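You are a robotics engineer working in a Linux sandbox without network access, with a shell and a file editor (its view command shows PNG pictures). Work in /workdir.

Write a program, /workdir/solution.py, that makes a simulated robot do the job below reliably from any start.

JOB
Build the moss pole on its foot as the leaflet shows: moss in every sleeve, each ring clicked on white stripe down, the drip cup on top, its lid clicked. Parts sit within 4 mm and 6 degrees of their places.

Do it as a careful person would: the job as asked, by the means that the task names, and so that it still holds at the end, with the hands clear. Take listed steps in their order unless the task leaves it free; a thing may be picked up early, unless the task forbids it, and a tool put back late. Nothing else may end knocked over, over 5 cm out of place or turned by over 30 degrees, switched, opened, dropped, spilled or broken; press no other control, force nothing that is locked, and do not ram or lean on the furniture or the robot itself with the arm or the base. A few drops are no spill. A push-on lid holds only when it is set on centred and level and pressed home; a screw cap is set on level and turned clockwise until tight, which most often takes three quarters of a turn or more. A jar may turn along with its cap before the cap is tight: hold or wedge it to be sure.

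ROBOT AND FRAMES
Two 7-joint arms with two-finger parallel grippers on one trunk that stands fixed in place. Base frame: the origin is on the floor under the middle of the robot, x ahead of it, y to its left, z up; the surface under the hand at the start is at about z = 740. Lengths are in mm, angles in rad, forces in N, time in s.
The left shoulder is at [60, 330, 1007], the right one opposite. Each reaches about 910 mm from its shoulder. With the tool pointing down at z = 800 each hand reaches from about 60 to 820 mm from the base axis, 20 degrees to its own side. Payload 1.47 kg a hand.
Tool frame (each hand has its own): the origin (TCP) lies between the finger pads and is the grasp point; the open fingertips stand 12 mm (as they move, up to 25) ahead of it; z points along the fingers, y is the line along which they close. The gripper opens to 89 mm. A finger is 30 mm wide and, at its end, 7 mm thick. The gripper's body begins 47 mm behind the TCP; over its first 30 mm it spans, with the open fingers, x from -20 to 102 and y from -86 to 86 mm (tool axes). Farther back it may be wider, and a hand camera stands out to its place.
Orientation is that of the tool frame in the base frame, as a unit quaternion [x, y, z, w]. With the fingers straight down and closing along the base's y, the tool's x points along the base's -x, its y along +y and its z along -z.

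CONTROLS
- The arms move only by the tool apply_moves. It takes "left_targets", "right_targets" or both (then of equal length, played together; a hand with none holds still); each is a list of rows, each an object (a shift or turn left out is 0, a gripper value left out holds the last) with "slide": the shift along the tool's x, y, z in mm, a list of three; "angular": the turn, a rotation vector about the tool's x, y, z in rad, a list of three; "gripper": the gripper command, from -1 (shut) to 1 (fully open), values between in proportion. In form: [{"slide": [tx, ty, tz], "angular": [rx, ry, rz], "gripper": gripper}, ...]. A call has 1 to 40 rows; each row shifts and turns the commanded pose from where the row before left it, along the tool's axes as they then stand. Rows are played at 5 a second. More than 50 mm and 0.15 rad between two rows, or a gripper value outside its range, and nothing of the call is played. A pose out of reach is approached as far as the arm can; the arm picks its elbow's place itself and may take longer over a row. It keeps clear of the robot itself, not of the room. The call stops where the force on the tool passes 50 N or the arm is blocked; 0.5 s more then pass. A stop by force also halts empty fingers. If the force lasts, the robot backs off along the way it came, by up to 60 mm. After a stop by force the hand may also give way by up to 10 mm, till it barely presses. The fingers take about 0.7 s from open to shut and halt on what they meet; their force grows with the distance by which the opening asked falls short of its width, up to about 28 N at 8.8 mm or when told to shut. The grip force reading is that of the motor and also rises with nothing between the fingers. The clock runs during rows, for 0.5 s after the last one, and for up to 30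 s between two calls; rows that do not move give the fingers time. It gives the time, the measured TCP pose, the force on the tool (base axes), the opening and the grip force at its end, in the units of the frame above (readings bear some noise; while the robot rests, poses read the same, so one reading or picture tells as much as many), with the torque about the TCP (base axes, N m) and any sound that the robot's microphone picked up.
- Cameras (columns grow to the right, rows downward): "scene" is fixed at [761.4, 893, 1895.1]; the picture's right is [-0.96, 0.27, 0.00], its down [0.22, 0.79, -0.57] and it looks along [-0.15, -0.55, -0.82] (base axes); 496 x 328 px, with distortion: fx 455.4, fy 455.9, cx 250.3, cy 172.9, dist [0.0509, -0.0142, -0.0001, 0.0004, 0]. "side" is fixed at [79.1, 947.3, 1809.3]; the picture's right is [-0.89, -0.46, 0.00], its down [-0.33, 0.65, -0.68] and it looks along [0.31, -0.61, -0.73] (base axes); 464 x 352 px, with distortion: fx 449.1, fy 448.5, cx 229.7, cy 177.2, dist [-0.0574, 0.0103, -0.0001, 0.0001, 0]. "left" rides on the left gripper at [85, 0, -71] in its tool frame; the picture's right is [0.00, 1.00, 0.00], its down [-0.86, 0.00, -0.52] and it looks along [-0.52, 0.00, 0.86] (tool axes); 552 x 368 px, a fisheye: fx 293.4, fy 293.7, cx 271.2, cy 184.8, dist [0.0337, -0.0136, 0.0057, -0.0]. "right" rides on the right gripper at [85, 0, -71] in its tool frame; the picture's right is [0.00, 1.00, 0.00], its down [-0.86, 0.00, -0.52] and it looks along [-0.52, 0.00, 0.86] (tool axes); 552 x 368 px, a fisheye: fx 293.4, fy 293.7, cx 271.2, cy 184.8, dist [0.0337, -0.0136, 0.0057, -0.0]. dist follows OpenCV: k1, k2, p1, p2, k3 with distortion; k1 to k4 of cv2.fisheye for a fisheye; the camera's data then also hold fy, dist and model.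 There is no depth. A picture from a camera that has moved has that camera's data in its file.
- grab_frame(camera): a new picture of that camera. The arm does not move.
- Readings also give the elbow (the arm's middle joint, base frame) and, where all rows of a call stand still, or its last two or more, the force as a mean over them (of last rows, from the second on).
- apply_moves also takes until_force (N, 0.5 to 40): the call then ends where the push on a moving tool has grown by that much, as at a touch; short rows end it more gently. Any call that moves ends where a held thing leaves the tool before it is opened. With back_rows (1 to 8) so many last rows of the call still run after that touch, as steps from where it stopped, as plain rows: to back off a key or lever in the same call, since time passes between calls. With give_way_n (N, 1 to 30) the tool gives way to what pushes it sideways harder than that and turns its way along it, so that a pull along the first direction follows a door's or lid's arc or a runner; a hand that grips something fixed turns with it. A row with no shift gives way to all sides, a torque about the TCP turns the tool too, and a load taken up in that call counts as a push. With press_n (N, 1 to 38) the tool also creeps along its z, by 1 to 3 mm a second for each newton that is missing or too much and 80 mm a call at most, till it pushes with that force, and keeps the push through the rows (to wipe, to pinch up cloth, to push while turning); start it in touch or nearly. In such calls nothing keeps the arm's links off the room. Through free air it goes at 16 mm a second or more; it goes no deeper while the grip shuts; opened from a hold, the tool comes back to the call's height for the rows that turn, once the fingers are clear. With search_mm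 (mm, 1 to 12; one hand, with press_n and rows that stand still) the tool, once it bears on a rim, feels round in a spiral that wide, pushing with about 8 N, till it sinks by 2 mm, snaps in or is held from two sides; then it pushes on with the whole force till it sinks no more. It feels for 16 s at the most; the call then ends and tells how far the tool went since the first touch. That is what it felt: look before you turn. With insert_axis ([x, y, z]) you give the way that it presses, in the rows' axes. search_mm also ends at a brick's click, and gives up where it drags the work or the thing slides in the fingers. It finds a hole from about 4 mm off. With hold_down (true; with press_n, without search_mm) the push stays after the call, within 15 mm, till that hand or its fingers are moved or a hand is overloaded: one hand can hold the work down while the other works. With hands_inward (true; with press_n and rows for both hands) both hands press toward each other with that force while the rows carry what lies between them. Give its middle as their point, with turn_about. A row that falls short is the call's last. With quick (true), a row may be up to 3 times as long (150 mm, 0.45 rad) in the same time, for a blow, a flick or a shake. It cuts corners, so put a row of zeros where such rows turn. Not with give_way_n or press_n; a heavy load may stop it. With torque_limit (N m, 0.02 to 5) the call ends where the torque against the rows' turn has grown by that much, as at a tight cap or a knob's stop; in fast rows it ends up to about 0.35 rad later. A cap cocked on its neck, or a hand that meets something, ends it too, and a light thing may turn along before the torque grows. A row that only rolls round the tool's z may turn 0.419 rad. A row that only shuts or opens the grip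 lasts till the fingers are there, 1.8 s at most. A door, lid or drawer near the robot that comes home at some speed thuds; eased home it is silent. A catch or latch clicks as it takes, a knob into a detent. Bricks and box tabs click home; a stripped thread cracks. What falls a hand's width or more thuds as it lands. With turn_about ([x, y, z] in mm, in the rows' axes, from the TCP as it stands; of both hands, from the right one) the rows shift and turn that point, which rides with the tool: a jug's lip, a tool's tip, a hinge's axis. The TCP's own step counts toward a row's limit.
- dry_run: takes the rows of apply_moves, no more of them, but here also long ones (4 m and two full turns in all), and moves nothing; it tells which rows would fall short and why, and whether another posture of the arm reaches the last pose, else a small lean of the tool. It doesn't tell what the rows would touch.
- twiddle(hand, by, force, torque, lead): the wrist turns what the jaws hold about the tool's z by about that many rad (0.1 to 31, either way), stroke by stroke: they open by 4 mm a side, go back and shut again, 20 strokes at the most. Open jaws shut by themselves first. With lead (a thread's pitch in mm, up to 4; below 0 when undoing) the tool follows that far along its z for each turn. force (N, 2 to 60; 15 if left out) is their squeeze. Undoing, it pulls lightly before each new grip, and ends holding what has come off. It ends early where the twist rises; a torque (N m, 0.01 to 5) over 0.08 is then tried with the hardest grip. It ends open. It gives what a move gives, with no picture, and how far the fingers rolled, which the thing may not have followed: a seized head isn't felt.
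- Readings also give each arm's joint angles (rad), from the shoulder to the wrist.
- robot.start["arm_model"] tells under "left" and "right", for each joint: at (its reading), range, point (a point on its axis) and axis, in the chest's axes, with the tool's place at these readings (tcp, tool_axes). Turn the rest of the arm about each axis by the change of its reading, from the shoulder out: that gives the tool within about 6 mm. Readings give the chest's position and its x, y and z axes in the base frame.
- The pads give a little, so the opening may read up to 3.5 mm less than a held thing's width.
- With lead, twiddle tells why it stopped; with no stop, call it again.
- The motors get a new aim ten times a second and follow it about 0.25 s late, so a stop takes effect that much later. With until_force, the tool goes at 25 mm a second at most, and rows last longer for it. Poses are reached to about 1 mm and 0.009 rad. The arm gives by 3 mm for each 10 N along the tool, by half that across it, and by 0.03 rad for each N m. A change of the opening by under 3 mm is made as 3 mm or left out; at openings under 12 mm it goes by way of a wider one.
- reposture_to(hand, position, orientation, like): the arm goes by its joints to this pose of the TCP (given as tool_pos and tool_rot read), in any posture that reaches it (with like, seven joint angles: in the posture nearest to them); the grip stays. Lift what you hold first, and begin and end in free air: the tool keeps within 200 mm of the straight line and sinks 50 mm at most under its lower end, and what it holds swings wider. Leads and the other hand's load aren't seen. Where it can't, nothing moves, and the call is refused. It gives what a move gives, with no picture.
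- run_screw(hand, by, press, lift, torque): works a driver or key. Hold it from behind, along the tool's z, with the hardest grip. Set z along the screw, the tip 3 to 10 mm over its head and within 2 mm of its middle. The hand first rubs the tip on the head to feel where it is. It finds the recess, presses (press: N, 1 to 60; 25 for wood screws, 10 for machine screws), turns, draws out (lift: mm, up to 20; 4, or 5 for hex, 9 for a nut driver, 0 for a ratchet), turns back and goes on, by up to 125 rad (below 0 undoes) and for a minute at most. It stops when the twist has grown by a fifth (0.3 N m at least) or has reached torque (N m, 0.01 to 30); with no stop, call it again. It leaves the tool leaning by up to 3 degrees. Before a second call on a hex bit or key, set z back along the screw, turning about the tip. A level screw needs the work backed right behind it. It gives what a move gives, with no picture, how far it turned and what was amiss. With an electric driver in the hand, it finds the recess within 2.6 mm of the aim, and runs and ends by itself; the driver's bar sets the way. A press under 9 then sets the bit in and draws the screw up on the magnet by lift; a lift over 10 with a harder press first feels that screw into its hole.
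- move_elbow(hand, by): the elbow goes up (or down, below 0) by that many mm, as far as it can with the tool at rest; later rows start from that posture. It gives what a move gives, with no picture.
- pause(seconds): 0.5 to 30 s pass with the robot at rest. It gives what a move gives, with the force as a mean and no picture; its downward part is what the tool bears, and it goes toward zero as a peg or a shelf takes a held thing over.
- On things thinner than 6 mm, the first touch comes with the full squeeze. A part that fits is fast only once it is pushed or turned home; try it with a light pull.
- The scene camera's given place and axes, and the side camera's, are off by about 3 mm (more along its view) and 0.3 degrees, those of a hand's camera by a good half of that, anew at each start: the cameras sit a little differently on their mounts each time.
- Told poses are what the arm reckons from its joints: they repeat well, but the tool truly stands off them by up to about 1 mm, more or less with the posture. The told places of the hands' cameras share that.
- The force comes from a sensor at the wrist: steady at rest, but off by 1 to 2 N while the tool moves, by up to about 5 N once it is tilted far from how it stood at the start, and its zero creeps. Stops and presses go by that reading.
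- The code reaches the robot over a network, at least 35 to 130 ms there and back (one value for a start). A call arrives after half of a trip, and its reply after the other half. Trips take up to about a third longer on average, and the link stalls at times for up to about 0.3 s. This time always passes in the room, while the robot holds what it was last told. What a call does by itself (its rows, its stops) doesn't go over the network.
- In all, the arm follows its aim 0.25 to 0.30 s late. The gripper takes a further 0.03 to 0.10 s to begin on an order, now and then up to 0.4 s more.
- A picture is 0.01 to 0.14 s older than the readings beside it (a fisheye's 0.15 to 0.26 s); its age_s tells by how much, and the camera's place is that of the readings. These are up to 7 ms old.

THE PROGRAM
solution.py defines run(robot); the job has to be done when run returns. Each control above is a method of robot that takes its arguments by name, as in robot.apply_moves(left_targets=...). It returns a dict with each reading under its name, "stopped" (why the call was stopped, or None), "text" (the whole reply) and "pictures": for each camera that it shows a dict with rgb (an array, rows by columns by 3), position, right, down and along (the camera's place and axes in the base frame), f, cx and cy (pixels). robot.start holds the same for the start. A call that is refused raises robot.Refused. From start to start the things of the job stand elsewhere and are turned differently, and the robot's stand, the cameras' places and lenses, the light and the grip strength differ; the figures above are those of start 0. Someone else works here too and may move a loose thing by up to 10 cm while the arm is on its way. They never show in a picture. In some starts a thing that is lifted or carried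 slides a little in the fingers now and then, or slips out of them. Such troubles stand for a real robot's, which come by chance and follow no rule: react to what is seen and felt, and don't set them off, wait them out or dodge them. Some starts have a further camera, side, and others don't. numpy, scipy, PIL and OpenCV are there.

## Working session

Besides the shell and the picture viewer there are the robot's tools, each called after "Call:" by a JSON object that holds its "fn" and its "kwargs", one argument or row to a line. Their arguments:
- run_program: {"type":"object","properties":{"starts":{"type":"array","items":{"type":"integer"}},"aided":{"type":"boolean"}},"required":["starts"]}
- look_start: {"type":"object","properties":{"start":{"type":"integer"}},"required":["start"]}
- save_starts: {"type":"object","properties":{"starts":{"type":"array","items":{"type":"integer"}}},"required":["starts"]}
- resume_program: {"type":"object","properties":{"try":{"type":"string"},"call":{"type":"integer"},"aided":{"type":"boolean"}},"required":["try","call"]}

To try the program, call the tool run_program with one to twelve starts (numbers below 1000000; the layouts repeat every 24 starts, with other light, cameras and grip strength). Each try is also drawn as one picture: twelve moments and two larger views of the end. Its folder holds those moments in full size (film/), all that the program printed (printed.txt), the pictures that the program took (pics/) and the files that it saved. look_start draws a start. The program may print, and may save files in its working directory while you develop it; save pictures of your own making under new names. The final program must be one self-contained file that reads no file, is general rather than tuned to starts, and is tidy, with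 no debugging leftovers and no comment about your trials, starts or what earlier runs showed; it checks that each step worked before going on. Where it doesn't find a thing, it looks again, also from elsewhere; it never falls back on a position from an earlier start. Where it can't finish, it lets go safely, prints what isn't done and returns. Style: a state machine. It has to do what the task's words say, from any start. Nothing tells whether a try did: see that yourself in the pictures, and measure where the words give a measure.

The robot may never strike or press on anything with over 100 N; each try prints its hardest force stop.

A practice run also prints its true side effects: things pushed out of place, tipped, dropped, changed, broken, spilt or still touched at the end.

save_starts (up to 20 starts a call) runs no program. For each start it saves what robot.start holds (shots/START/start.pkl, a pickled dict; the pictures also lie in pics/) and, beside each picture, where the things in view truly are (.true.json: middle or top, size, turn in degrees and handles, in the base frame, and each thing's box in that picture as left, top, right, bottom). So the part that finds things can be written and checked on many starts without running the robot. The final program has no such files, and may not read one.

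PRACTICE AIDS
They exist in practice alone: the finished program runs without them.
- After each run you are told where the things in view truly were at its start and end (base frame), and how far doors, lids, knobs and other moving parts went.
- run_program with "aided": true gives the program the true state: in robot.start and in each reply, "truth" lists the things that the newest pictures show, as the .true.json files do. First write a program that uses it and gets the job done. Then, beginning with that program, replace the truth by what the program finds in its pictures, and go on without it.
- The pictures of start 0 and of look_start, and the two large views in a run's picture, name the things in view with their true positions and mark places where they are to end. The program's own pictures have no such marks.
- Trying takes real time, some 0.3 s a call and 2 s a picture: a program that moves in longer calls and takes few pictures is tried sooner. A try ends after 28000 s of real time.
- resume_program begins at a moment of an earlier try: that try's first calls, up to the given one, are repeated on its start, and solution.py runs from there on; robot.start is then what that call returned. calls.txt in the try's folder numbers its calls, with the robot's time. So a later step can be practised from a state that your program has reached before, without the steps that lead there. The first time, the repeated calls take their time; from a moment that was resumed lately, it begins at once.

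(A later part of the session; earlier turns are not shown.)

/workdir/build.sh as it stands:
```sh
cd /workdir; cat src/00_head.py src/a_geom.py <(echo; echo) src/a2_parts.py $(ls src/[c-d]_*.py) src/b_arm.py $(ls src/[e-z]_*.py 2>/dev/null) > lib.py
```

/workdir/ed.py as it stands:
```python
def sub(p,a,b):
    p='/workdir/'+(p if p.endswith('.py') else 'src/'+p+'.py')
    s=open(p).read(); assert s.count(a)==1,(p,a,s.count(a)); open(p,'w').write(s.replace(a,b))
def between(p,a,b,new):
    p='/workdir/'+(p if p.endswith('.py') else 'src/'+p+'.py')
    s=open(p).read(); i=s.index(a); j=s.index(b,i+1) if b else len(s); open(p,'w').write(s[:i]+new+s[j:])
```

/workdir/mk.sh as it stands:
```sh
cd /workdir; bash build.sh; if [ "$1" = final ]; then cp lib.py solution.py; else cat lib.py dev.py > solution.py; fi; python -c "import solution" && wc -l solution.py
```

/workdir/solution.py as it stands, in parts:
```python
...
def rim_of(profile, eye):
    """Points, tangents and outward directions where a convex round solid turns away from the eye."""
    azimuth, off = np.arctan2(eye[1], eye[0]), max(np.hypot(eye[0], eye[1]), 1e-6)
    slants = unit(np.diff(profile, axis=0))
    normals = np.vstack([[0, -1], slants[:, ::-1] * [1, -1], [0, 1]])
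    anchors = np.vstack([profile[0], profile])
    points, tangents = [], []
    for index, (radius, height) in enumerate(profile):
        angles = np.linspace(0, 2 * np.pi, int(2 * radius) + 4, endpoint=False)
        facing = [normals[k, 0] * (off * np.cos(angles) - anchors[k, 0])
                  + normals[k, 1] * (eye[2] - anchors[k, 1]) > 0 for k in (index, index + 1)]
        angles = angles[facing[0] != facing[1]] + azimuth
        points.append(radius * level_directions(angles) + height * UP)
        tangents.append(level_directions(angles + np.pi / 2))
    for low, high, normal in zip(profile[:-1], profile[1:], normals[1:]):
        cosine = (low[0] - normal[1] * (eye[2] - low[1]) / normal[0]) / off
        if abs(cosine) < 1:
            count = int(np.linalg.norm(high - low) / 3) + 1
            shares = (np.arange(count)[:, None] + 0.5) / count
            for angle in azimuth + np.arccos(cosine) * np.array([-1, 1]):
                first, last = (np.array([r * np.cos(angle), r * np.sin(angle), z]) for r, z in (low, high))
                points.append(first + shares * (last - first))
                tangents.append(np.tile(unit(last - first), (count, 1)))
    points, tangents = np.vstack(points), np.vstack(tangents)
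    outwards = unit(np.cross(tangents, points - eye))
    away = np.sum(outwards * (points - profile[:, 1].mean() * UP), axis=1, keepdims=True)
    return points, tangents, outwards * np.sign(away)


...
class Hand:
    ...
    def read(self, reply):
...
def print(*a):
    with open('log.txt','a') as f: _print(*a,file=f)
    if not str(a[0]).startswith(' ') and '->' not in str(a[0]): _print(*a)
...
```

```bash
cd /workdir; cat > e_tmp.py <<'EOF'
from ed import *
sub('c_vision','''        cosine = (low[0] - normal[1] * (eye[2] - low[1]) / normal[0]) / off
        if abs(cosine) < 1:
''','''        cosine = (normal @ low - normal[1] * eye[2]) / max(normal[0] * off, 1e-9)
        if normal[0] > 0 and abs(cosine) < 1:
''')
EOF
python e_tmp.py; bash mk.sh final; awk 'length>110{print FILENAME": "FNR}' solution.py; python - <<'EOF'
import ast,re
src=open('/workdir/solution.py').read()
t=ast.parse(src)
names=set()
for n in ast.walk(t):
    if isinstance(n,(ast.FunctionDef,ast.ClassDef)): names.add(n.name)
    if isinstance(n,ast.Name) and isinstance(n.ctx,ast.Store): names.add(n.id)
    if isinstance(n,ast.Attribute) and isinstance(n.ctx,ast.Store): names.add(n.attr)
    if isinstance(n,ast.arg): names.add(n.arg)
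print([n for n in names if len(re.findall(r'\b'+n+r'\b',src))<2])
EOF
python -m pyflakes solution.py 2>&1 | head; OMP_NUM_THREADS=1 python -W error t_survey.py 3 14 19
```

```text
1943 solution.py
['approach', 'straighten', 'carry', 'finish', 'survey', 'set_down', 'press', 'choose', 'recover', 'give_up']
python3.13: No module named pyflakes
3 4.1s worst 4.9 
14 4.8s worst 3.0 (sleeve axis [-0.01  1.    0.  ])
19 6.3s worst 3.0 (sleeve axis [-0.  1.  0.]); (moss axis [0.08 1.   0.  ])Exception ignored in: <_io.FileIO name='shots/3/start.pkl' mode='rb' closefd=True>
Traceback (most recent call last):
  File "/workdir/t_survey.py", line 5, in views_of
    st=pickle.load(open(f'shots/{s}/start.pkl','rb'))
ResourceWarning: unclosed file <_io.BufferedReader name='shots/3/start.pkl'>
Exception ignored in: <_io.FileIO name='runs/009_start3/v001.pkl' mode='rb' closefd=True>
Traceback (most recent call last):
  File "/workdir/dv.py", line 5, in load
    d=pickle.load(open(f'{R}/v{n:03d}.pkl','rb')); v=View(d['pic'],d['tool'],d['opening'],d.get('corr',0.))
ResourceWarning: unclosed file <_io.BufferedReader name='runs/009_start3/v001.pkl'>
Exception ignored in: <_io.FileIO name='shots/3/open.pkl' mode='rb' closefd=True>
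Traceback (most recent call last):
  File "/workdir/dv.py", line 9, in load
    sc.open_table=d['open'] if 'open' in d else pickle.load(open(f"shots/{int(R.split('start')[1])%24}/open.pkl",'rb')) if glob.glob(f"shots/{int(R.split('start')[1])%24}/open.pkl") else sc.open_table
ResourceWarning: unclosed file <_io.BufferedReader name='shots/3/open.pkl'>
Exception ignored in: <_io.FileIO name='runs/009_start3/v002.pkl' mode='rb' closefd=True>
Traceback (most recent call last):
  File "/workdir/dv.py", line 5, in load
    d=pickle.load(open(f'{R}/v{n:03d}.pkl','rb')); v=View(d['pic'],d['tool'],d['opening'],d.get('corr',0.))
ResourceWarning: unclosed file <_io.BufferedReader name='runs/009_start3/v002.pkl'>
Exception ignored in: <_io.FileIO name='shots/3/open.pkl' mode='rb' closefd=True>
Traceback (most recent call last):
  File "/workdir/dv.py", line 9, in load
    sc.open_table=d['open'] if 'open' in d else pickle.load(open(f"shots/{int(R.split('start')[1])%24}/open.pkl",'rb')) if glob.glob(f"shots/{int(R.split('start')[1])%24}/open.pkl") else sc.open_table
ResourceWarning: unclosed file <_io.BufferedReader name='shots/3/open.pkl'>
Exception ignored in: <_io.FileIO name='runs/009_start3/v003.pkl' mode='rb' closefd=True>
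Traceback (most recent call last):
  File "/workdir/dv.py", line 5, in load
    d=pickle.load(open(f'{R}/v{n:03d}.pkl','rb')); v=View(d['pic'],d['tool'],d['opening'],d.get('corr',0.))
ResourceWarning: unclosed file <_io.BufferedReader name='runs/009_start3/v003.pkl'>
Exception ignored in: <_io.FileIO name='shots/3/open.pkl' mode='rb' closefd=True>
Traceback (most recent call last):
  File "/workdir/dv.py", line 9, in load
    sc.open_table=d['open'] if 'open' in d else pickle.load(open(f"shots/{int(R.split('start')[1])%24}/open.pkl",'rb')) if glob.glob(f"shots/{int(R.split('start')[1])%24}/open.pkl") else sc.open_table
ResourceWarning: unclosed file <_io.BufferedReader name='shots/3/open.pkl'>
Exception ignored in: <_io.FileIO name='runs/009_start3/v004.pkl' mode='rb' closefd=True>
Traceback (most recent call last):
  File "/workdir/dv.py", line 5, in load
    d=pickle.load(open(f'{R}/v{n:03d}.pkl','rb')); v=View(d['pic'],d['tool'],d['opening'],d.get('corr',0.))
ResourceWarning: unclosed file <_io.BufferedReader name='runs/009_start3/v004.pkl'>
Exception ignored in: <_io.FileIO name='shots/3/open.pkl' mode='rb' closefd=True>
Traceback (most recent call last):
  File "/workdir/dv.py", line 9, in load
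    sc.open_table=d['open'] if 'open' in d else pickle.load(open(f"shots/{int(R.split('start')[1])%24}/open.pkl",'rb')) if glob.glob(f"shots/{int(R.split('start')[1])%24}/open.pkl") else sc.open_table
ResourceWarning: unclosed file <_io.BufferedReader name='shots/3/open.pkl'>
Exception ignored in: <_io.FileIO name='shots/3/open.pkl' mode='wb' closefd=True>
Traceback (most recent call last):
  File "/workdir/t_survey.py", line 27, in <module>
    pickle.dump(scene.open_table,open(f'shots/{s}/open.pkl','wb'))
ResourceWarning: unclosed file <_io.BufferedWriter name='shots/3/open.pkl'>
Exception ignored in: <_io.FileIO name='shots/14/start.pkl' mode='rb' closefd=True>
Traceback (most recent call last):
  File "/workdir/t_survey.py", line 5, in views_of
    st=pickle.load(open(f'shots/{s}/start.pkl','rb'))
ResourceWarning: unclosed file <_io.BufferedReader name='shots/14/start.pkl'>
Exception ignored in: <_io.FileIO name='runs/008_start14/v001.pkl' mode='rb' closefd=True>
Traceback (most recent call last):
  File "/workdir/dv.py", line 5, in load
    d=pickle.load(open(f'{R}/v{n:03d}.pkl','rb')); v=View(d['pic'],d['tool'],d['opening'],d.get('corr',0.))
ResourceWarning: unclosed file <_io.BufferedReader name='runs/008_start14/v001.pkl'>
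Exception ignored in: <_io.FileIO name='shots/14/open.pkl' mode='rb' closefd=True>
Traceback (most recent call last):
  File "/workdir/dv.py", line 9, in load
    sc.open_table=d['open'] if 'open' in d else pickle.load(open(f"shots/{int(R.split('start')[1])%24}/open.pkl",'rb')) if glob.glob(f"shots/{int(R.split('start')[1])%24}/open.pkl") else sc.open_table
ResourceWarning: unclosed file <_io.BufferedReader name='shots/14/open.pkl'>
Exception ignored in: <_io.FileIO name='runs/008_start14/v002.pkl' mode='rb' closefd=True>
Traceback (most recent call last):
  File "/workdir/dv.py", line 5, in load
    d=pickle.load(open(f'{R}/v{n:03d}.pkl','rb')); v=View(d['pic'],d['tool'],d['opening'],d.get('corr',0.))
ResourceWarning: unclosed file <_io.BufferedReader name='runs/008_start14/v002.pkl'>
Exception ignored in: <_io.FileIO name='shots/14/open.pkl' mode='rb' closefd=True>
Traceback (most recent call last):
  File "/workdir/dv.py", line 9, in load
    sc.open_table=d['open'] if 'open' in d else pickle.load(open(f"shots/{int(R.split('start')[1])%24}/open.pkl",'rb')) if glob.glob(f"shots/{int(R.split('start')[1])%24}/open.pkl") else sc.open_table
ResourceWarning: unclosed file <_io.BufferedReader name='shots/14/open.pkl'>
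Exception ignored in: <_io.FileIO name='runs/008_start14/v003.pkl' mode='rb' closefd=True>
Traceback (most recent call last):
  File "/workdir/dv.py", line 5, in load
    d=pickle.load(open(f'{R}/v{n:03d}.pkl','rb')); v=View(d['pic'],d['tool'],d['opening'],d.get('corr',0.))
ResourceWarning: unclosed file <_io.BufferedReader name='runs/008_start14/v003.pkl'>
Exception ignored in: <_io.FileIO name='shots/14/open.pkl' mode='rb' closefd=True>
Traceback (most recent call last):
  File "/workdir/dv.py", line 9, in load
    sc.open_table=d['open'] if 'open' in d else pickle.load(open(f"shots/{int(R.split('start')[1])%24}/open.pkl",'rb')) if glob.glob(f"shots/{int(R.split('start')[1])%24}/open.pkl") else sc.open_table
ResourceWarning: unclosed file <_io.BufferedReader name='shots/14/open.pkl'>
Exception ignored in: <_io.FileIO name='runs/008_start14/v004.pkl' mode='rb' closefd=True>
Traceback (most recent call last):
  File "/workdir/dv.py", line 5, in load
    d=pickle.load(open(f'{R}/v{n:03d}.pkl','rb')); v=View(d['pic'],d['tool'],d['opening'],d.get('corr',0.))
ResourceWarning: unclosed file <_io.BufferedReader name='runs/008_start14/v004.pkl'>
Exception ignored in: <_io.FileIO name='shots/14/open.pkl' mode='rb' closefd=True>
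Traceback (most recent call last):
  File "/workdir/dv.py", line 9, in load
    sc.open_table=d['open'] if 'open' in d else pickle.load(open(f"shots/{int(R.split('start')[1])%24}/open.pkl",'rb')) if glob.glob(f"shots/{int(R.split('start')[1])%24}/open.pkl") else sc.open_table
ResourceWarning: unclosed file <_io.BufferedReader name='shots/14/open.pkl'>
Exception ignored in: <_io.FileIO name='shots/14/open.pkl' mode='wb' closefd=True>
Traceback (most recent call last):
  File "/workdir/t_survey.py", line 27, in <module>
    pickle.dump(scene.open_table,open(f'shots/{s}/open.pkl','wb'))
ResourceWarning: unclosed file <_io.BufferedWriter name='shots/14/open.pkl'>
Exception ignored in: <_io.FileIO name='shots/19/start.pkl' mode='rb' closefd=True>
Traceback (most recent call last):
  File "/workdir/t_survey.py", line 5, in views_of
    st=pickle.load(open(f'shots/{s}/start.pkl','rb'))
ResourceWarning: unclosed file <_io.BufferedReader name='shots/19/start.pkl'>
Exception ignored in: <_io.FileIO name='runs/010_start19/v001.pkl' mode='rb' closefd=True>
Traceback (most recent call last):
  File "/workdir/dv.py", line 5, in load
    d=pickle.load(open(f'{R}/v{n:03d}.pkl','rb')); v=View(d['pic'],d['tool'],d['opening'],d.get('corr',0.))
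ResourceWarning: unclosed file <_io.BufferedReader name='runs/010_start19/v001.pkl'>
Exception ignored in: <_io.FileIO name='shots/19/open.pkl' mode='rb' closefd=True>
Traceback (most recent call last):
  File "/workdir/dv.py", line 9, in load
    sc.open_table=d['open'] if 'open' in d else pickle.load(open(f"shots/{int(R.split('start')[1])%24}/open.pkl",'rb')) if glob.glob(f"shots/{int(R.split('start')[1])%24}/open.pkl") else sc.open_table
ResourceWarning: unclosed file <_io.BufferedReader name='shots/19/open.pkl'>
Exception ignored in: <_io.FileIO name='runs/010_start19/v002.pkl' mode='rb' closefd=True>
Traceback (most recent call last):
  File "/workdir/dv.py", line 5, in load
    d=pickle.load(open(f'{R}/v{n:03d}.pkl','rb')); v=View(d['pic'],d['tool'],d['opening'],d.get('corr',0.))
ResourceWarning: unclosed file <_io.BufferedReader name='runs/010_start19/v002.pkl'>
Exception ignored in: <_io.FileIO name='shots/19/open.pkl' mode='rb' closefd=True>
Traceback (most recent call last):
  File "/workdir/dv.py", line 9, in load
    sc.open_table=d['open'] if 'open' in d else pickle.load(open(f"shots/{int(R.split('start')[1])%24}/open.pkl",'rb')) if glob.glob(f"shots/{int(R.split('start')[1])%24}/open.pkl") else sc.open_table
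ResourceWarning: unclosed file <_io.BufferedReader name='shots/19/open.pkl'>
Exception ignored in: <_io.FileIO name='runs/010_start19/v003.pkl' mode='rb' closefd=True>
Traceback (most recent call last):
  File "/workdir/dv.py", line 5, in load
    d=pickle.load(open(f'{R}/v{n:03d}.pkl','rb')); v=View(d['pic'],d['tool'],d['opening'],d.get('corr',0.))
ResourceWarning: unclosed file <_io.BufferedReader name='runs/010_start19/v003.pkl'>
Exception ignored in: <_io.FileIO name='shots/19/open.pkl' mode='rb' closefd=True>
Traceback (most recent call last):
  File "/workdir/dv.py", line 9, in load
    sc.open_table=d['open'] if 'open' in d else pickle.load(open(f"shots/{int(R.split('start')[1])%24}/open.pkl",'rb')) if glob.glob(f"shots/{int(R.split('start')[1])%24}/open.pkl") else sc.open_table
ResourceWarning: unclosed file <_io.BufferedReader name='shots/19/open.pkl'>
Exception ignored in: <_io.FileIO name='runs/010_start19/v004.pkl' mode='rb' closefd=True>
Traceback (most recent call last):
  File "/workdir/dv.py", line 5, in load
    d=pickle.load(open(f'{R}/v{n:03d}.pkl','rb')); v=View(d['pic'],d['tool'],d['opening'],d.get('corr',0.))
ResourceWarning: unclosed file <_io.BufferedReader name='runs/010_start19/v004.pkl'>
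Exception ignored in: <_io.FileIO name='shots/19/open.pkl' mode='rb' closefd=True>
Traceback (most recent call last):
  File "/workdir/dv.py", line 9, in load
    sc.open_table=d['open'] if 'open' in d else pickle.load(open(f"shots/{int(R.split('start')[1])%24}/open.pkl",'rb')) if glob.glob(f"shots/{int(R.split('start')[1])%24}/open.pkl") else sc.open_table
ResourceWarning: unclosed file <_io.BufferedReader name='shots/19/open.pkl'>
Exception ignored in: <_io.FileIO name='shots/19/open.pkl' mode='wb' closefd=True>
Traceback (most recent call last):
  File "/workdir/t_survey.py", line 27, in <module>
    pickle.dump(scene.open_table,open(f'shots/{s}/open.pkl','wb'))
ResourceWarning: unclosed file <_io.BufferedWriter name='shots/19/open.pkl'>
```

```bash
cd /workdir; bash mk.sh
```

```text
2012 solution.py
```

Call:
{"fn": "run_program", "kwargs": {
  "starts": [86,87,89,90,91,92,93,94,95,96,97,98],
  "aided": true
}}

```text
start 86: the program ran to its end; ended at 438 s after 267 calls; force stops 0; side effects: none; picture: runs/042_start86/film.png
truly, at the start (base frame, mm): cast pole foot middle [323.0, -69.0, 763.0], turned 32.0 degrees; black mesh sleeve middle [377.0, 424.0, 764.0], turned -179.0 degrees; pressed moss core middle [279.0, 315.0, 788.0], turned -44.0 degrees; black mesh sleeve middle [224.0, 235.0, 791.0], turned -157.0 degrees; pressed moss core middle [508.0, 152.0, 788.0], turned 38.0 degrees; black mesh sleeve middle [323.0, 193.0, 791.0], turned -120.0 degrees; pressed moss core middle [226.0, 121.0, 788.0], turned -84.0 degrees; white drip cup middle [308.0, -463.0, 774.0], turned -179.0 degrees; green joining ring middle [249.0, -208.0, 763.0], turned 140.0 degrees; green joining ring middle [493.0, -233.0, 763.0], turned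 179.0 degrees; green joining ring middle [213.0, -386.0, 762.0], turned -50.0 degrees; blue drip lid middle [398.0, -373.0, 762.0], turned -68.0 degrees; moss pole kit board middle [380.0, -60.0, 744.0], turned -90.0 degrees; moss pole leaflet middle [689.0, -263.0, 873.0], turned -87.0 degrees
truly, at the end (base frame, mm): cast pole foot middle [323.0, -69.0, 763.0], turned 32.0 degrees; black mesh sleeve middle [323.0, -70.0, 979.0], turned 161.0 degrees; pressed moss core middle [323.0, -69.0, 979.0], turned -29.0 degrees; black mesh sleeve middle [324.0, -69.0, 891.0], turned 165.0 degrees; pressed moss core middle [324.0, -69.0, 891.0], turned -28.0 degrees; black mesh sleeve middle [324.0, -69.0, 803.0], turned -175.0 degrees; pressed moss core middle [324.0, -69.0, 803.0], turned -96.0 degrees; white drip cup middle [324.0, -69.0, 1050.0], turned -74.0 degrees; green joining ring middle [324.0, -69.0, 851.0], turned 172.0 degrees; green joining ring middle [324.0, -69.0, 939.0], turned -154.0 degrees; green joining ring middle [323.0, -70.0, 1027.0], turned -11.0 degrees; blue drip lid middle [324.0, -69.0, 1082.0], turned -37.0 degrees
The moss pole is built.

start 87: the program ran to its end; ended at 387 s after 243 calls; force stops 0; side effects: none; picture: runs/042_start87/film.png
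truly, at the start (base frame, mm): cast pole foot middle [515.0, -10.0, 763.0], turned -90.0 degrees; black mesh sleeve middle [330.0, 264.0, 791.0], turned 120.0 degrees; pressed moss core middle [386.0, -50.0, 788.0], turned -54.0 degrees; black mesh sleeve middle [340.0, 187.0, 791.0], turned 161.0 degrees; pressed moss core middle [572.0, 404.0, 788.0], turned -77.0 degrees; black mesh sleeve middle [438.0, 301.0, 791.0], turned -110.0 degrees; pressed moss core middle [536.0, 146.0, 788.0], turned -74.0 degrees; white drip cup middle [384.0, 41.0, 774.0], turned 48.0 degrees; green joining ring middle [516.0, -128.0, 763.0], turned -52.0 degrees; green joining ring middle [355.0, -148.0, 763.0], turned -118.0 degrees; green joining ring middle [332.0, -246.0, 763.0], turned 107.0 degrees; blue drip lid middle [576.0, -299.0, 762.0], turned 169.0 degrees; moss pole kit board middle [480.0, -10.0, 744.0], turned -90.0 degrees
truly, at the end (base frame, mm): cast pole foot middle [515.0, -10.0, 763.0], turned -90.0 degrees; black mesh sleeve middle [516.0, -10.0, 891.0], turned 60.0 degrees; pressed moss core middle [516.0, -9.0, 891.0], turned 6.0 degrees; black mesh sleeve middle [516.0, -10.0, 803.0], turned 132.0 degrees; pressed moss core middle [516.0, -9.0, 979.0], turned -154.0 degrees; black mesh sleeve middle [516.0, -9.0, 979.0], turned 175.0 degrees; pressed moss core middle [516.0, -10.0, 803.0], turned -92.0 degrees; white drip cup middle [516.0, -9.0, 1050.0], turned 2.0 degrees; green joining ring middle [516.0, -10.0, 851.0], turned 3.0 degrees; green joining ring middle [516.0, -10.0, 939.0], turned -103.0 degrees; green joining ring middle [516.0, -9.0, 1027.0], turned 167.0 degrees; blue drip lid middle [516.0, -9.0, 1082.0], turned -132.0 degrees
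The moss pole is built.

start 89: the program ran to its end; ended at 414 s after 261 calls; force stops 0; side effects: none; picture: runs/042_start89/film.png
truly, at the start (base frame, mm): cast pole foot middle [451.0, 32.0, 763.0], turned -169.0 degrees; black mesh sleeve middle [572.0, -45.0, 791.0], turned 123.0 degrees; pressed moss core middle [316.0, 107.0, 788.0], turned 102.0 degrees; black mesh sleeve middle [557.0, 300.0, 791.0], turned -175.0 degrees; pressed moss core middle [382.0, 272.0, 788.0], turned -177.0 degrees; black mesh sleeve middle [459.0, 337.0, 791.0], turned 99.0 degrees; pressed moss core middle [307.0, 265.0, 788.0], turned -150.0 degrees; white drip cup middle [314.0, -165.0, 774.0], turned -55.0 degrees; green joining ring middle [314.0, -56.0, 763.0], turned -146.0 degrees; green joining ring middle [261.0, -300.0, 762.0], turned -120.0 degrees; green joining ring middle [350.0, -361.0, 763.0], turned -74.0 degrees; blue drip lid middle [529.0, -325.0, 762.0], turned -154.0 degrees; moss pole kit board middle [430.0, 40.0, 744.0], turned -90.0 degrees; moss pole leaflet middle [769.0, -57.0, 873.0], turned -83.0 degrees
truly, at the end (base frame, mm): cast pole foot middle [451.0, 32.0, 763.0], turned -170.0 degrees; black mesh sleeve middle [451.0, 32.0, 803.0], turned 135.0 degrees; pressed moss core middle [452.0, 33.0, 803.0], turned 83.0 degrees; black mesh sleeve middle [451.0, 33.0, 891.0], turned -178.0 degrees; pressed moss core middle [451.0, 32.0, 891.0], turned 137.0 degrees; black mesh sleeve middle [451.0, 32.0, 979.0], turned 6.0 degrees; pressed moss core middle [452.0, 33.0, 979.0], turned 158.0 degrees; white drip cup middle [451.0, 33.0, 1050.0], turned -26.0 degrees; green joining ring middle [451.0,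 32.0, 851.0], turned -150.0 degrees; green joining ring middle [451.0, 33.0, 939.0], turned -35.0 degrees; green joining ring middle [451.0, 32.0, 1027.0], turned 27.0 degrees; blue drip lid middle [451.0, 33.0, 1082.0], turned -109.0 degrees
The moss pole is built.

start 90: the program ran to its end; ended at 403 s after 248 calls; force stops 0; side effects: none; picture: runs/042_start90/film.png
truly, at the start (base frame, mm): cast pole foot middle [513.0, -178.0, 763.0], turned -76.0 degrees; black mesh sleeve middle [549.0, -31.0, 791.0], turned -154.0 degrees; pressed moss core middle [610.0, 179.0, 788.0], turned 13.0 degrees; black mesh sleeve middle [352.0, 300.0, 791.0], turned 11.0 degrees; pressed moss core middle [584.0, 265.0, 788.0], turned -141.0 degrees; black mesh sleeve middle [476.0, 193.0, 791.0], turned -125.0 degrees; pressed moss core middle [336.0, 217.0, 788.0], turned 73.0 degrees; white drip cup middle [305.0, -359.0, 770.0], turned 99.0 degrees; green joining ring middle [552.0, -357.0, 763.0], turned -80.0 degrees; green joining ring middle [354.0, -101.0, 763.0], turned 47.0 degrees; green joining ring middle [349.0, -474.0, 763.0], turned -66.0 degrees; blue drip lid middle [552.0, -476.0, 762.0], turned 28.0 degrees; moss pole kit board middle [475.0, -112.0, 744.0], turned -89.0 degrees
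truly, at the end (base frame, mm): cast pole foot middle [513.0, -178.0, 763.0], turned -76.0 degrees; black mesh sleeve middle [514.0, -178.0, 803.0], turned 175.0 degrees; pressed moss core middle [514.0, -177.0, 803.0], turned -64.0 degrees; black mesh sleeve middle [513.0, -178.0, 979.0], turned -18.0 degrees; pressed moss core middle [514.0, -178.0, 979.0], turned -146.0 degrees; black mesh sleeve middle [513.0, -178.0, 891.0], turned -153.0 degrees; pressed moss core middle [514.0, -177.0, 891.0], turned 28.0 degrees; white drip cup middle [512.0, -178.0, 1050.0], turned 173.0 degrees; green joining ring middle [513.0, -178.0, 939.0], turned -52.0 degrees; green joining ring middle [514.0, -178.0, 851.0], turned 32.0 degrees; green joining ring middle [513.0, -178.0, 1027.0], turned 10.0 degrees; blue drip lid middle [512.0, -178.0, 1082.0], turned 27.0 degrees
The moss pole is built.

start 91: the program ran to its end; ended at 518 s after 309 calls; force stops 0; side effects: none; picture: runs/042_start91/film.png
truly, at the start (base frame, mm): cast pole foot middle [454.0, 44.0, 763.0], turned -149.0 degrees; black mesh sleeve middle [587.0, 205.0, 791.0], turned 72.0 degrees; pressed moss core middle [375.0, 352.0, 788.0], turned -59.0 degrees; black mesh sleeve middle [514.0, 471.0, 764.0], turned -180.0 degrees; pressed moss core middle [396.0, 251.0, 788.0], turned 11.0 degrees; black mesh sleeve middle [523.0, 301.0, 791.0], turned 132.0 degrees; pressed moss core middle [434.0, 458.0, 760.0], turned -2.0 degrees; white drip cup middle [615.0, -171.0, 774.0], turned -89.0 degrees; green joining ring middle [598.0, 102.0, 763.0], turned -152.0 degrees; green joining ring middle [473.0, -184.0, 763.0], turned -48.0 degrees; green joining ring middle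 [365.0, -335.0, 761.0], turned -32.0 degrees; blue drip lid middle [573.0, -390.0, 762.0], turned -111.0 degrees; moss pole kit board middle [532.0, -17.0, 744.0], turned -89.0 degrees
truly, at the end (base frame, mm): cast pole foot middle [455.0, 44.0, 763.0], turned -149.0 degrees; black mesh sleeve middle [455.0, 44.0, 803.0], turned 57.0 degrees; pressed moss core middle [456.0, 44.0, 891.0], turned -14.0 degrees; black mesh sleeve middle [455.0, 45.0, 979.0], turned 115.0 degrees; pressed moss core middle [455.0, 44.0, 803.0], turned -35.0 degrees; black mesh sleeve middle [455.0, 45.0, 891.0], turned 73.0 degrees; pressed moss core middle [455.0, 45.0, 979.0], turned 16.0 degrees; white drip cup middle [455.0, 45.0, 1050.0], turned -26.0 degrees; green joining ring middle [455.0, 44.0, 851.0], turned -168.0 degrees; green joining ring middle [455.0, 45.0, 939.0], turned -34.0 degrees; green joining ring middle [455.0, 45.0, 1027.0], turned 56.0 degrees; blue drip lid middle [455.0, 45.0, 1082.0], turned -21.0 degrees
Step 10: the cup is not between the fingers.
Step 10: the cup is not where it was seen.
The moss pole is built.

start 92: the program ran to its end; ended at 400 s after 245 calls; force stops 0; side effects: none; picture: runs/042_start92/film.png
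truly, at the start (base frame, mm): cast pole foot middle [415.0, -113.0, 763.0], turned -88.0 degrees; black mesh sleeve middle [223.0, 87.0, 791.0], turned -71.0 degrees; pressed moss core middle [419.0, 41.0, 788.0], turned -2.0 degrees; black mesh sleeve middle [519.0, 141.0, 791.0], turned 128.0 degrees; pressed moss core middle [489.0, 51.0, 788.0], turned -140.0 degrees; black mesh sleeve middle [403.0, 154.0, 791.0], turned -169.0 degrees; pressed moss core middle [357.0, 82.0, 788.0], turned 101.0 degrees; white drip cup middle [328.0, -455.0, 774.0], turned 81.0 degrees; green joining ring middle [278.0, -77.0, 763.0], turned -125.0 degrees; green joining ring middle [237.0, -248.0, 763.0], turned 87.0 degrees; green joining ring middle [235.0, -429.0, 763.0], turned -58.0 degrees; blue drip lid middle [507.0, -381.0, 762.0], turned -23.0 degrees; moss pole kit board middle [380.0, -114.0, 744.0], turned -88.0 degrees; moss pole leaflet middle [757.0, -215.0, 873.0], turned -109.0 degrees
truly, at the end (base frame, mm): cast pole foot middle [415.0, -113.0, 763.0], turned -88.0 degrees; black mesh sleeve middle [415.0, -112.0, 979.0], turned -86.0 degrees; pressed moss core middle [414.0, -113.0, 891.0], turned -50.0 degrees; black mesh sleeve middle [415.0, -113.0, 803.0], turned 84.0 degrees; pressed moss core middle [414.0, -112.0, 803.0], turned -156.0 degrees; black mesh sleeve middle [415.0, -112.0, 891.0], turned -169.0 degrees; pressed moss core middle [415.0, -113.0, 979.0], turned 88.0 degrees; white drip cup middle [415.0, -112.0, 1050.0], turned -174.0 degrees; green joining ring middle [415.0, -112.0, 939.0], turned -124.0 degrees; green joining ring middle [415.0, -113.0, 851.0], turned 103.0 degrees; green joining ring middle [415.0, -112.0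, 1027.0], turned 78.0 degrees; blue drip lid middle [415.0, -112.0, 1082.0], turned 22.0 degrees
The moss pole is built.

start 93: the program ran to its end; ended at 426 s after 246 calls; force stops 0; side effects: none; picture: runs/042_start93/film.png
truly, at the start (base frame, mm): cast pole foot middle [380.0, -70.0, 763.0], turned -66.0 degrees; black mesh sleeve middle [274.0, 345.0, 791.0], turned -127.0 degrees; pressed moss core middle [310.0, 52.0, 788.0], turned 57.0 degrees; black mesh sleeve middle [476.0, 351.0, 791.0], turned 33.0 degrees; pressed moss core middle [467.0, 227.0, 788.0], turned -147.0 degrees; black mesh sleeve middle [380.0, 289.0, 791.0], turned -37.0 degrees; pressed moss core middle [232.0, 104.0, 788.0], turned -103.0 degrees; white drip cup middle [505.0, -88.0, 774.0], turned 83.0 degrees; green joining ring middle [218.0, -157.0, 761.0], turned 44.0 degrees; green joining ring middle [327.0, -372.0, 763.0], turned 20.0 degrees; green joining ring middle [246.0, -459.0, 763.0], turned -111.0 degrees; blue drip lid middle [475.0, -371.0, 762.0], turned 104.0 degrees; moss pole kit board middle [388.0, -65.0, 744.0], turned -89.0 degrees; moss pole leaflet middle [720.0, -252.0, 873.0], turned -83.0 degrees
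truly, at the end (base frame, mm): cast pole foot middle [380.0, -71.0, 763.0], turned -66.0 degrees; black mesh sleeve middle [380.0, -71.0, 979.0], turned 142.0 degrees; pressed moss core middle [381.0, -71.0, 803.0], turned 60.0 degrees; black mesh sleeve middle [380.0, -70.0, 803.0], turned -28.0 degrees; pressed moss core middle [379.0, -70.0, 979.0], turned 138.0 degrees; black mesh sleeve middle [380.0, -71.0, 891.0], turned -9.0 degrees; pressed moss core middle [381.0, -71.0, 891.0], turned -131.0 degrees; white drip cup middle [380.0, -70.0, 1050.0], turned 114.0 degrees; green joining ring middle [380.0, -70.0, 851.0], turned 86.0 degrees; green joining ring middle [380.0, -71.0, 939.0], turned 109.0 degrees; green joining ring middle [380.0, -71.0, 1027.0], turned 22.0 degrees; blue drip lid middle [380.0, -70.0, 1082.0], turned 120.0 degrees
The moss pole is built.

start 94: the program ran to its end; ended at 407 s after 253 calls; force stops 0; side effects: none; picture: runs/042_start94/film.png
truly, at the start (base frame, mm): cast pole foot middle [488.0, 59.0, 763.0], turned 24.0 degrees; black mesh sleeve middle [615.0, 319.0, 791.0], turned -73.0 degrees; pressed moss core middle [333.0, -29.0, 788.0], turned -151.0 degrees; black mesh sleeve middle [617.0, 405.0, 791.0], turned -53.0 degrees; pressed moss core middle [363.0, 97.0, 788.0], turned -50.0 degrees; black mesh sleeve middle [495.0, 423.0, 791.0], turned -128.0 degrees; pressed moss core middle [352.0, 405.0, 788.0], turned 169.0 degrees; white drip cup middle [611.0, -87.0, 774.0], turned 52.0 degrees; green joining ring middle [359.0, -157.0, 763.0], turned -3.0 degrees; green joining ring middle [320.0, -336.0, 762.0], turned 67.0 degrees; green joining ring middle [417.0, -259.0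, 763.0], turned 13.0 degrees; blue drip lid middle [551.0, -284.0, 762.0], turned -156.0 degrees; moss pole kit board middle [487.0, 49.0, 744.0], turned -90.0 degrees
truly, at the end (base frame, mm): cast pole foot middle [488.0, 59.0, 763.0], turned 24.0 degrees; black mesh sleeve middle [489.0, 59.0, 803.0], turned -119.0 degrees; pressed moss core middle [489.0, 59.0, 891.0], turned -162.0 degrees; black mesh sleeve middle [488.0, 59.0, 891.0], turned -114.0 degrees; pressed moss core middle [489.0, 58.0, 803.0], turned -53.0 degrees; black mesh sleeve middle [488.0, 59.0, 979.0], turned -173.0 degrees; pressed moss core middle [489.0, 59.0, 979.0], turned -174.0 degrees; white drip cup middle [489.0, 59.0, 1050.0], turned 81.0 degrees; green joining ring middle [489.0, 59.0, 851.0], turned 39.0 degrees; green joining ring middle [488.0, 59.0, 1027.0], turned 141.0 degrees; green joining ring middle [488.0, 59.0, 939.0], turned 42.0 degrees; blue drip lid middle [489.0, 59.0, 1082.0], turned -111.0 degrees
The moss pole is built.

start 95: the program ran to its end; ended at 507 s after 309 calls; force stops 0; side effects: none; picture: runs/042_start95/film.png
truly, at the start (base frame, mm): cast pole foot middle [380.0, -25.0, 763.0], turned -145.0 degrees; black mesh sleeve middle [415.0, 401.0, 791.0], turned -161.0 degrees; pressed moss core middle [260.0, 132.0, 788.0], turned 172.0 degrees; black mesh sleeve middle [397.0, 131.0, 791.0], turned 134.0 degrees; pressed moss core middle [224.0, 301.0, 788.0], turned -38.0 degrees; black mesh sleeve middle [437.0, 294.0, 791.0], turned -69.0 degrees; pressed moss core middle [430.0, 209.0, 788.0], turned -41.0 degrees; white drip cup middle [518.0, -2.0, 774.0], turned 156.0 degrees; green joining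 ring middle [301.0, -320.0, 763.0], turned -76.0 degrees; green joining ring middle [505.0, -176.0, 763.0], turned 110.0 degrees; green joining ring middle [284.0, -429.0, 763.0], turned 86.0 degrees; blue drip lid middle [371.0, -416.0, 762.0], turned 87.0 degrees; moss pole kit board middle [380.0, -10.0, 744.0], turned -90.0 degrees
truly, at the end (base frame, mm): cast pole foot middle [380.0, -25.0, 763.0], turned -145.0 degrees; black mesh sleeve middle [381.0, -25.0, 979.0], turned 78.0 degrees; pressed moss core middle [381.0, -25.0, 803.0], turned 151.0 degrees; black mesh sleeve middle [380.0, -25.0, 803.0], turned -150.0 degrees; pressed moss core middle [381.0, -24.0, 891.0], turned 27.0 degrees; black mesh sleeve middle [381.0, -24.0, 891.0], turned -40.0 degrees; pressed moss core middle [381.0, -24.0, 979.0], turned -124.0 degrees; white drip cup middle [382.0, -25.0, 1050.0], turned 171.0 degrees; green joining ring middle [381.0, -24.0, 939.0], turned -34.0 degrees; green joining ring middle [380.0, -25.0, 851.0], turned 123.0 degrees; green joining ring middle [381.0, -25.0, 1027.0], turned 100.0 degrees; blue drip lid middle [382.0, -25.0, 1082.0], turned 177.0 degrees
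Step 5: the moss has slipped out of the fingers.
Step 8: the moss is not between the fingers.
Step 8: the moss is not where it was seen.
The moss pole is built.

start 96: the program ran to its end; ended at 444 s after 278 calls; force stops 0; side effects: none; picture: runs/042_start96/film.png
truly, at the start (base frame, mm): cast pole foot middle [454.0, 46.0, 763.0], turned -83.0 degrees; black mesh sleeve middle [576.0, 273.0, 791.0], turned -104.0 degrees; pressed moss core middle [486.0, 163.0, 788.0], turned 149.0 degrees; black mesh sleeve middle [601.0, 66.0, 791.0], turned -141.0 degrees; pressed moss core middle [522.0, 510.0, 760.0], turned 177.0 degrees; black mesh sleeve middle [535.0, 381.0, 791.0], turned -143.0 degrees; pressed moss core middle [661.0, 293.0, 788.0], turned 165.0 degrees; white drip cup middle [677.0, -11.0, 774.0], turned 5.0 degrees; green joining ring middle [591.0, -34.0, 763.0], turned 168.0 degrees; green joining ring middle [412.0, -212.0, 763.0], turned 144.0 degrees; green joining ring middle [415.0, -310.0, 763.0], turned 26.0 degrees; blue drip lid middle [627.0, -213.0, 762.0], turned 29.0 degrees; moss pole kit board middle [530.0, 42.0, 744.0], turned -90.0 degrees
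truly, at the end (base frame, mm): cast pole foot middle [454.0, 46.0, 763.0], turned -83.0 degrees; black mesh sleeve middle [454.0, 46.0, 891.0], turned -136.0 degrees; pressed moss core middle [453.0, 47.0, 803.0], turned 112.0 degrees; black mesh sleeve middle [454.0, 46.0, 803.0], turned -159.0 degrees; pressed moss core middle [455.0, 46.0, 979.0], turned 175.0 degrees; black mesh sleeve middle [455.0, 46.0, 979.0], turned 142.0 degrees; pressed moss core middle [455.0, 47.0, 891.0], turned 128.0 degrees; white drip cup middle [455.0, 47.0, 1050.0], turned 49.0 degrees; green joining ring middle [454.0, 46.0, 851.0], turned 165.0 degrees; green joining ring middle [455.0, 46.0, 939.0], turned 157.0 degrees; green joining ring middle [455.0, 46.0, 1027.0], turned 116.0 degrees; blue drip lid middle [455.0, 47.0, 1082.0], turned 28.0 degrees
Step 2: the moss is not between the fingers.
Step 2: the moss is not where it was seen.
The moss pole is built.

start 97: the program ran to its end; ended at 410 s after 249 calls; force stops 0; side effects: none; picture: runs/042_start97/film.png
truly, at the start (base frame, mm): cast pole foot middle [488.0, -59.0, 763.0], turned 143.0 degrees; black mesh sleeve middle [572.0, 356.0, 791.0], turned 150.0 degrees; pressed moss core middle [526.0, 178.0, 788.0], turned -165.0 degrees; black mesh sleeve middle [583.0, 77.0, 791.0], turned 130.0 degrees; pressed moss core middle [484.0, 99.0, 788.0], turned 19.0 degrees; black mesh sleeve middle [448.0, 196.0, 791.0], turned -14.0 degrees; pressed moss core middle [343.0, 43.0, 788.0], turned 37.0 degrees; white drip cup middle [550.0, -277.0, 774.0], turned -147.0 degrees; green joining ring middle [332.0, -142.0, 763.0], turned -41.0 degrees; green joining ring middle [321.0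, -35.0, 763.0], turned 166.0 degrees; green joining ring middle [385.0, -296.0, 763.0], turned -165.0 degrees; blue drip lid middle [529.0, -393.0, 762.0], turned -133.0 degrees; moss pole kit board middle [480.0, -61.0, 744.0], turned -91.0 degrees
truly, at the end (base frame, mm): cast pole foot middle [488.0, -59.0, 763.0], turned 143.0 degrees; black mesh sleeve middle [488.0, -58.0, 979.0], turned 74.0 degrees; pressed moss core middle [487.0, -59.0, 979.0], turned -178.0 degrees; black mesh sleeve middle [488.0, -58.0, 803.0], turned 96.0 degrees; pressed moss core middle [489.0, -60.0, 803.0], turned 6.0 degrees; black mesh sleeve middle [488.0, -58.0, 891.0], turned -60.0 degrees; pressed moss core middle [488.0, -58.0, 891.0], turned -36.0 degrees; white drip cup middle [488.0, -58.0, 1050.0], turned -117.0 degrees; green joining ring middle [488.0, -58.0, 851.0], turned -28.0 degrees; green joining ring middle [488.0, -58.0, 939.0], turned -166.0 degrees; green joining ring middle [488.0, -58.0, 1027.0], turned -122.0 degrees; blue drip lid middle [488.0, -58.0, 1082.0], turned -96.0 degrees
Step 5: the moss is not where it was seen.
The moss pole is built.

start 98: the program ran to its end; ended at 403 s after 245 calls; force stops 0; side effects: none; picture: runs/042_start98/film.png
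truly, at the start (base frame, mm): cast pole foot middle [556.0, -120.0, 763.0], turned 177.0 degrees; black mesh sleeve middle [523.0, 42.0, 791.0], turned -169.0 degrees; pressed moss core middle [515.0, 315.0, 788.0], turned 144.0 degrees; black mesh sleeve middle [613.0, 102.0, 791.0], turned 1.0 degrees; pressed moss core middle [419.0, 185.0, 788.0], turned -123.0 degrees; black mesh sleeve middle [590.0, 278.0, 791.0], turned 36.0 degrees; pressed moss core middle [613.0, 30.0, 788.0], turned -57.0 degrees; white drip cup middle [648.0, -234.0, 774.0], turned -57.0 degrees; green joining ring middle [407.0, 44.0, 763.0], turned -77.0 degrees; green joining ring middle [388.0, -418.0, 763.0], turned 27.0 degrees; green joining ring middle [414.0, -321.0, 763.0], turned 17.0 degrees; blue drip lid middle [520.0, -473.0, 762.0], turned 53.0 degrees; moss pole kit board middle [538.0, -91.0, 744.0], turned -89.0 degrees
truly, at the end (base frame, mm): cast pole foot middle [556.0, -120.0, 763.0], turned 177.0 degrees; black mesh sleeve middle [557.0, -120.0, 803.0], turned 179.0 degrees; pressed moss core middle [555.0, -121.0, 979.0], turned -167.0 degrees; black mesh sleeve middle [556.0, -120.0, 891.0], turned -43.0 degrees; pressed moss core middle [557.0, -120.0, 891.0], turned 178.0 degrees; black mesh sleeve middle [556.0, -121.0, 979.0], turned -55.0 degrees; pressed moss core middle [557.0, -120.0, 803.0], turned -69.0 degrees; white drip cup middle [556.0, -120.0, 1050.0], turned -27.0 degrees; green joining ring middle [557.0, -120.0, 851.0], turned -89.0 degrees; green joining ring middle [556.0, -121.0, 1027.0], turned 116.0 degrees; green joining ring middle [556.0, -120.0, 939.0], turned 93.0 degrees; blue drip lid middle [556.0, -120.0, 1082.0],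 turned 113.0 degrees
The moss pole is built.
```

```bash
cd /workdir; python t_seat.py 42 99 | tail -12; grep -c . runs/042_*/log.txt | head -3; grep -h "search\|first touch" runs/042_*/log.txt | cut -c1-220 | head; grep -h "straighten->\|press->" runs/042_*/log.txt | head -20
```

```text
[(('cup', False, np.False_), 10), (('cup', True, np.False_), 2), (('lid', False, np.False_), 12), (('moss', False, False), 32), (('moss', True, False), 4), (('ring', False, np.False_), 32), (('ring', True, np.False_), 4), (('sleeve', False, np.False_), 28), (('sleeve', True, np.False_), 8)]
sleeve 0 28 lateral [0.5 1.  1.4] z [-1.3 -1.  -0.1  0.5]
sleeve 1 8 lateral [0.5 0.9 1. ] z [-2.1 -1.8 -0.9  0.4]
ring 0 32 lateral [0.7 1.2 1.6] z [-1.5  0.4  1.4  1.8]
ring 1 4 lateral [0.6 1.  1.1] z [0.2 0.5 1.5 1.6]
cup 0 10 lateral [0.7 0.8 0.9] z [-1.4 -1.2  0.1  0.2]
cup 1 2 lateral [0.5 0.6 0.6] z [0.  0.  0.1 0.3]
lid 0 12 lateral [0.7 0.9 0.9] z [-2.7  0.   1.   1.3]
runs/042_start86/log.txt:101
runs/042_start87/log.txt:97
runs/042_start89/log.txt:113
```

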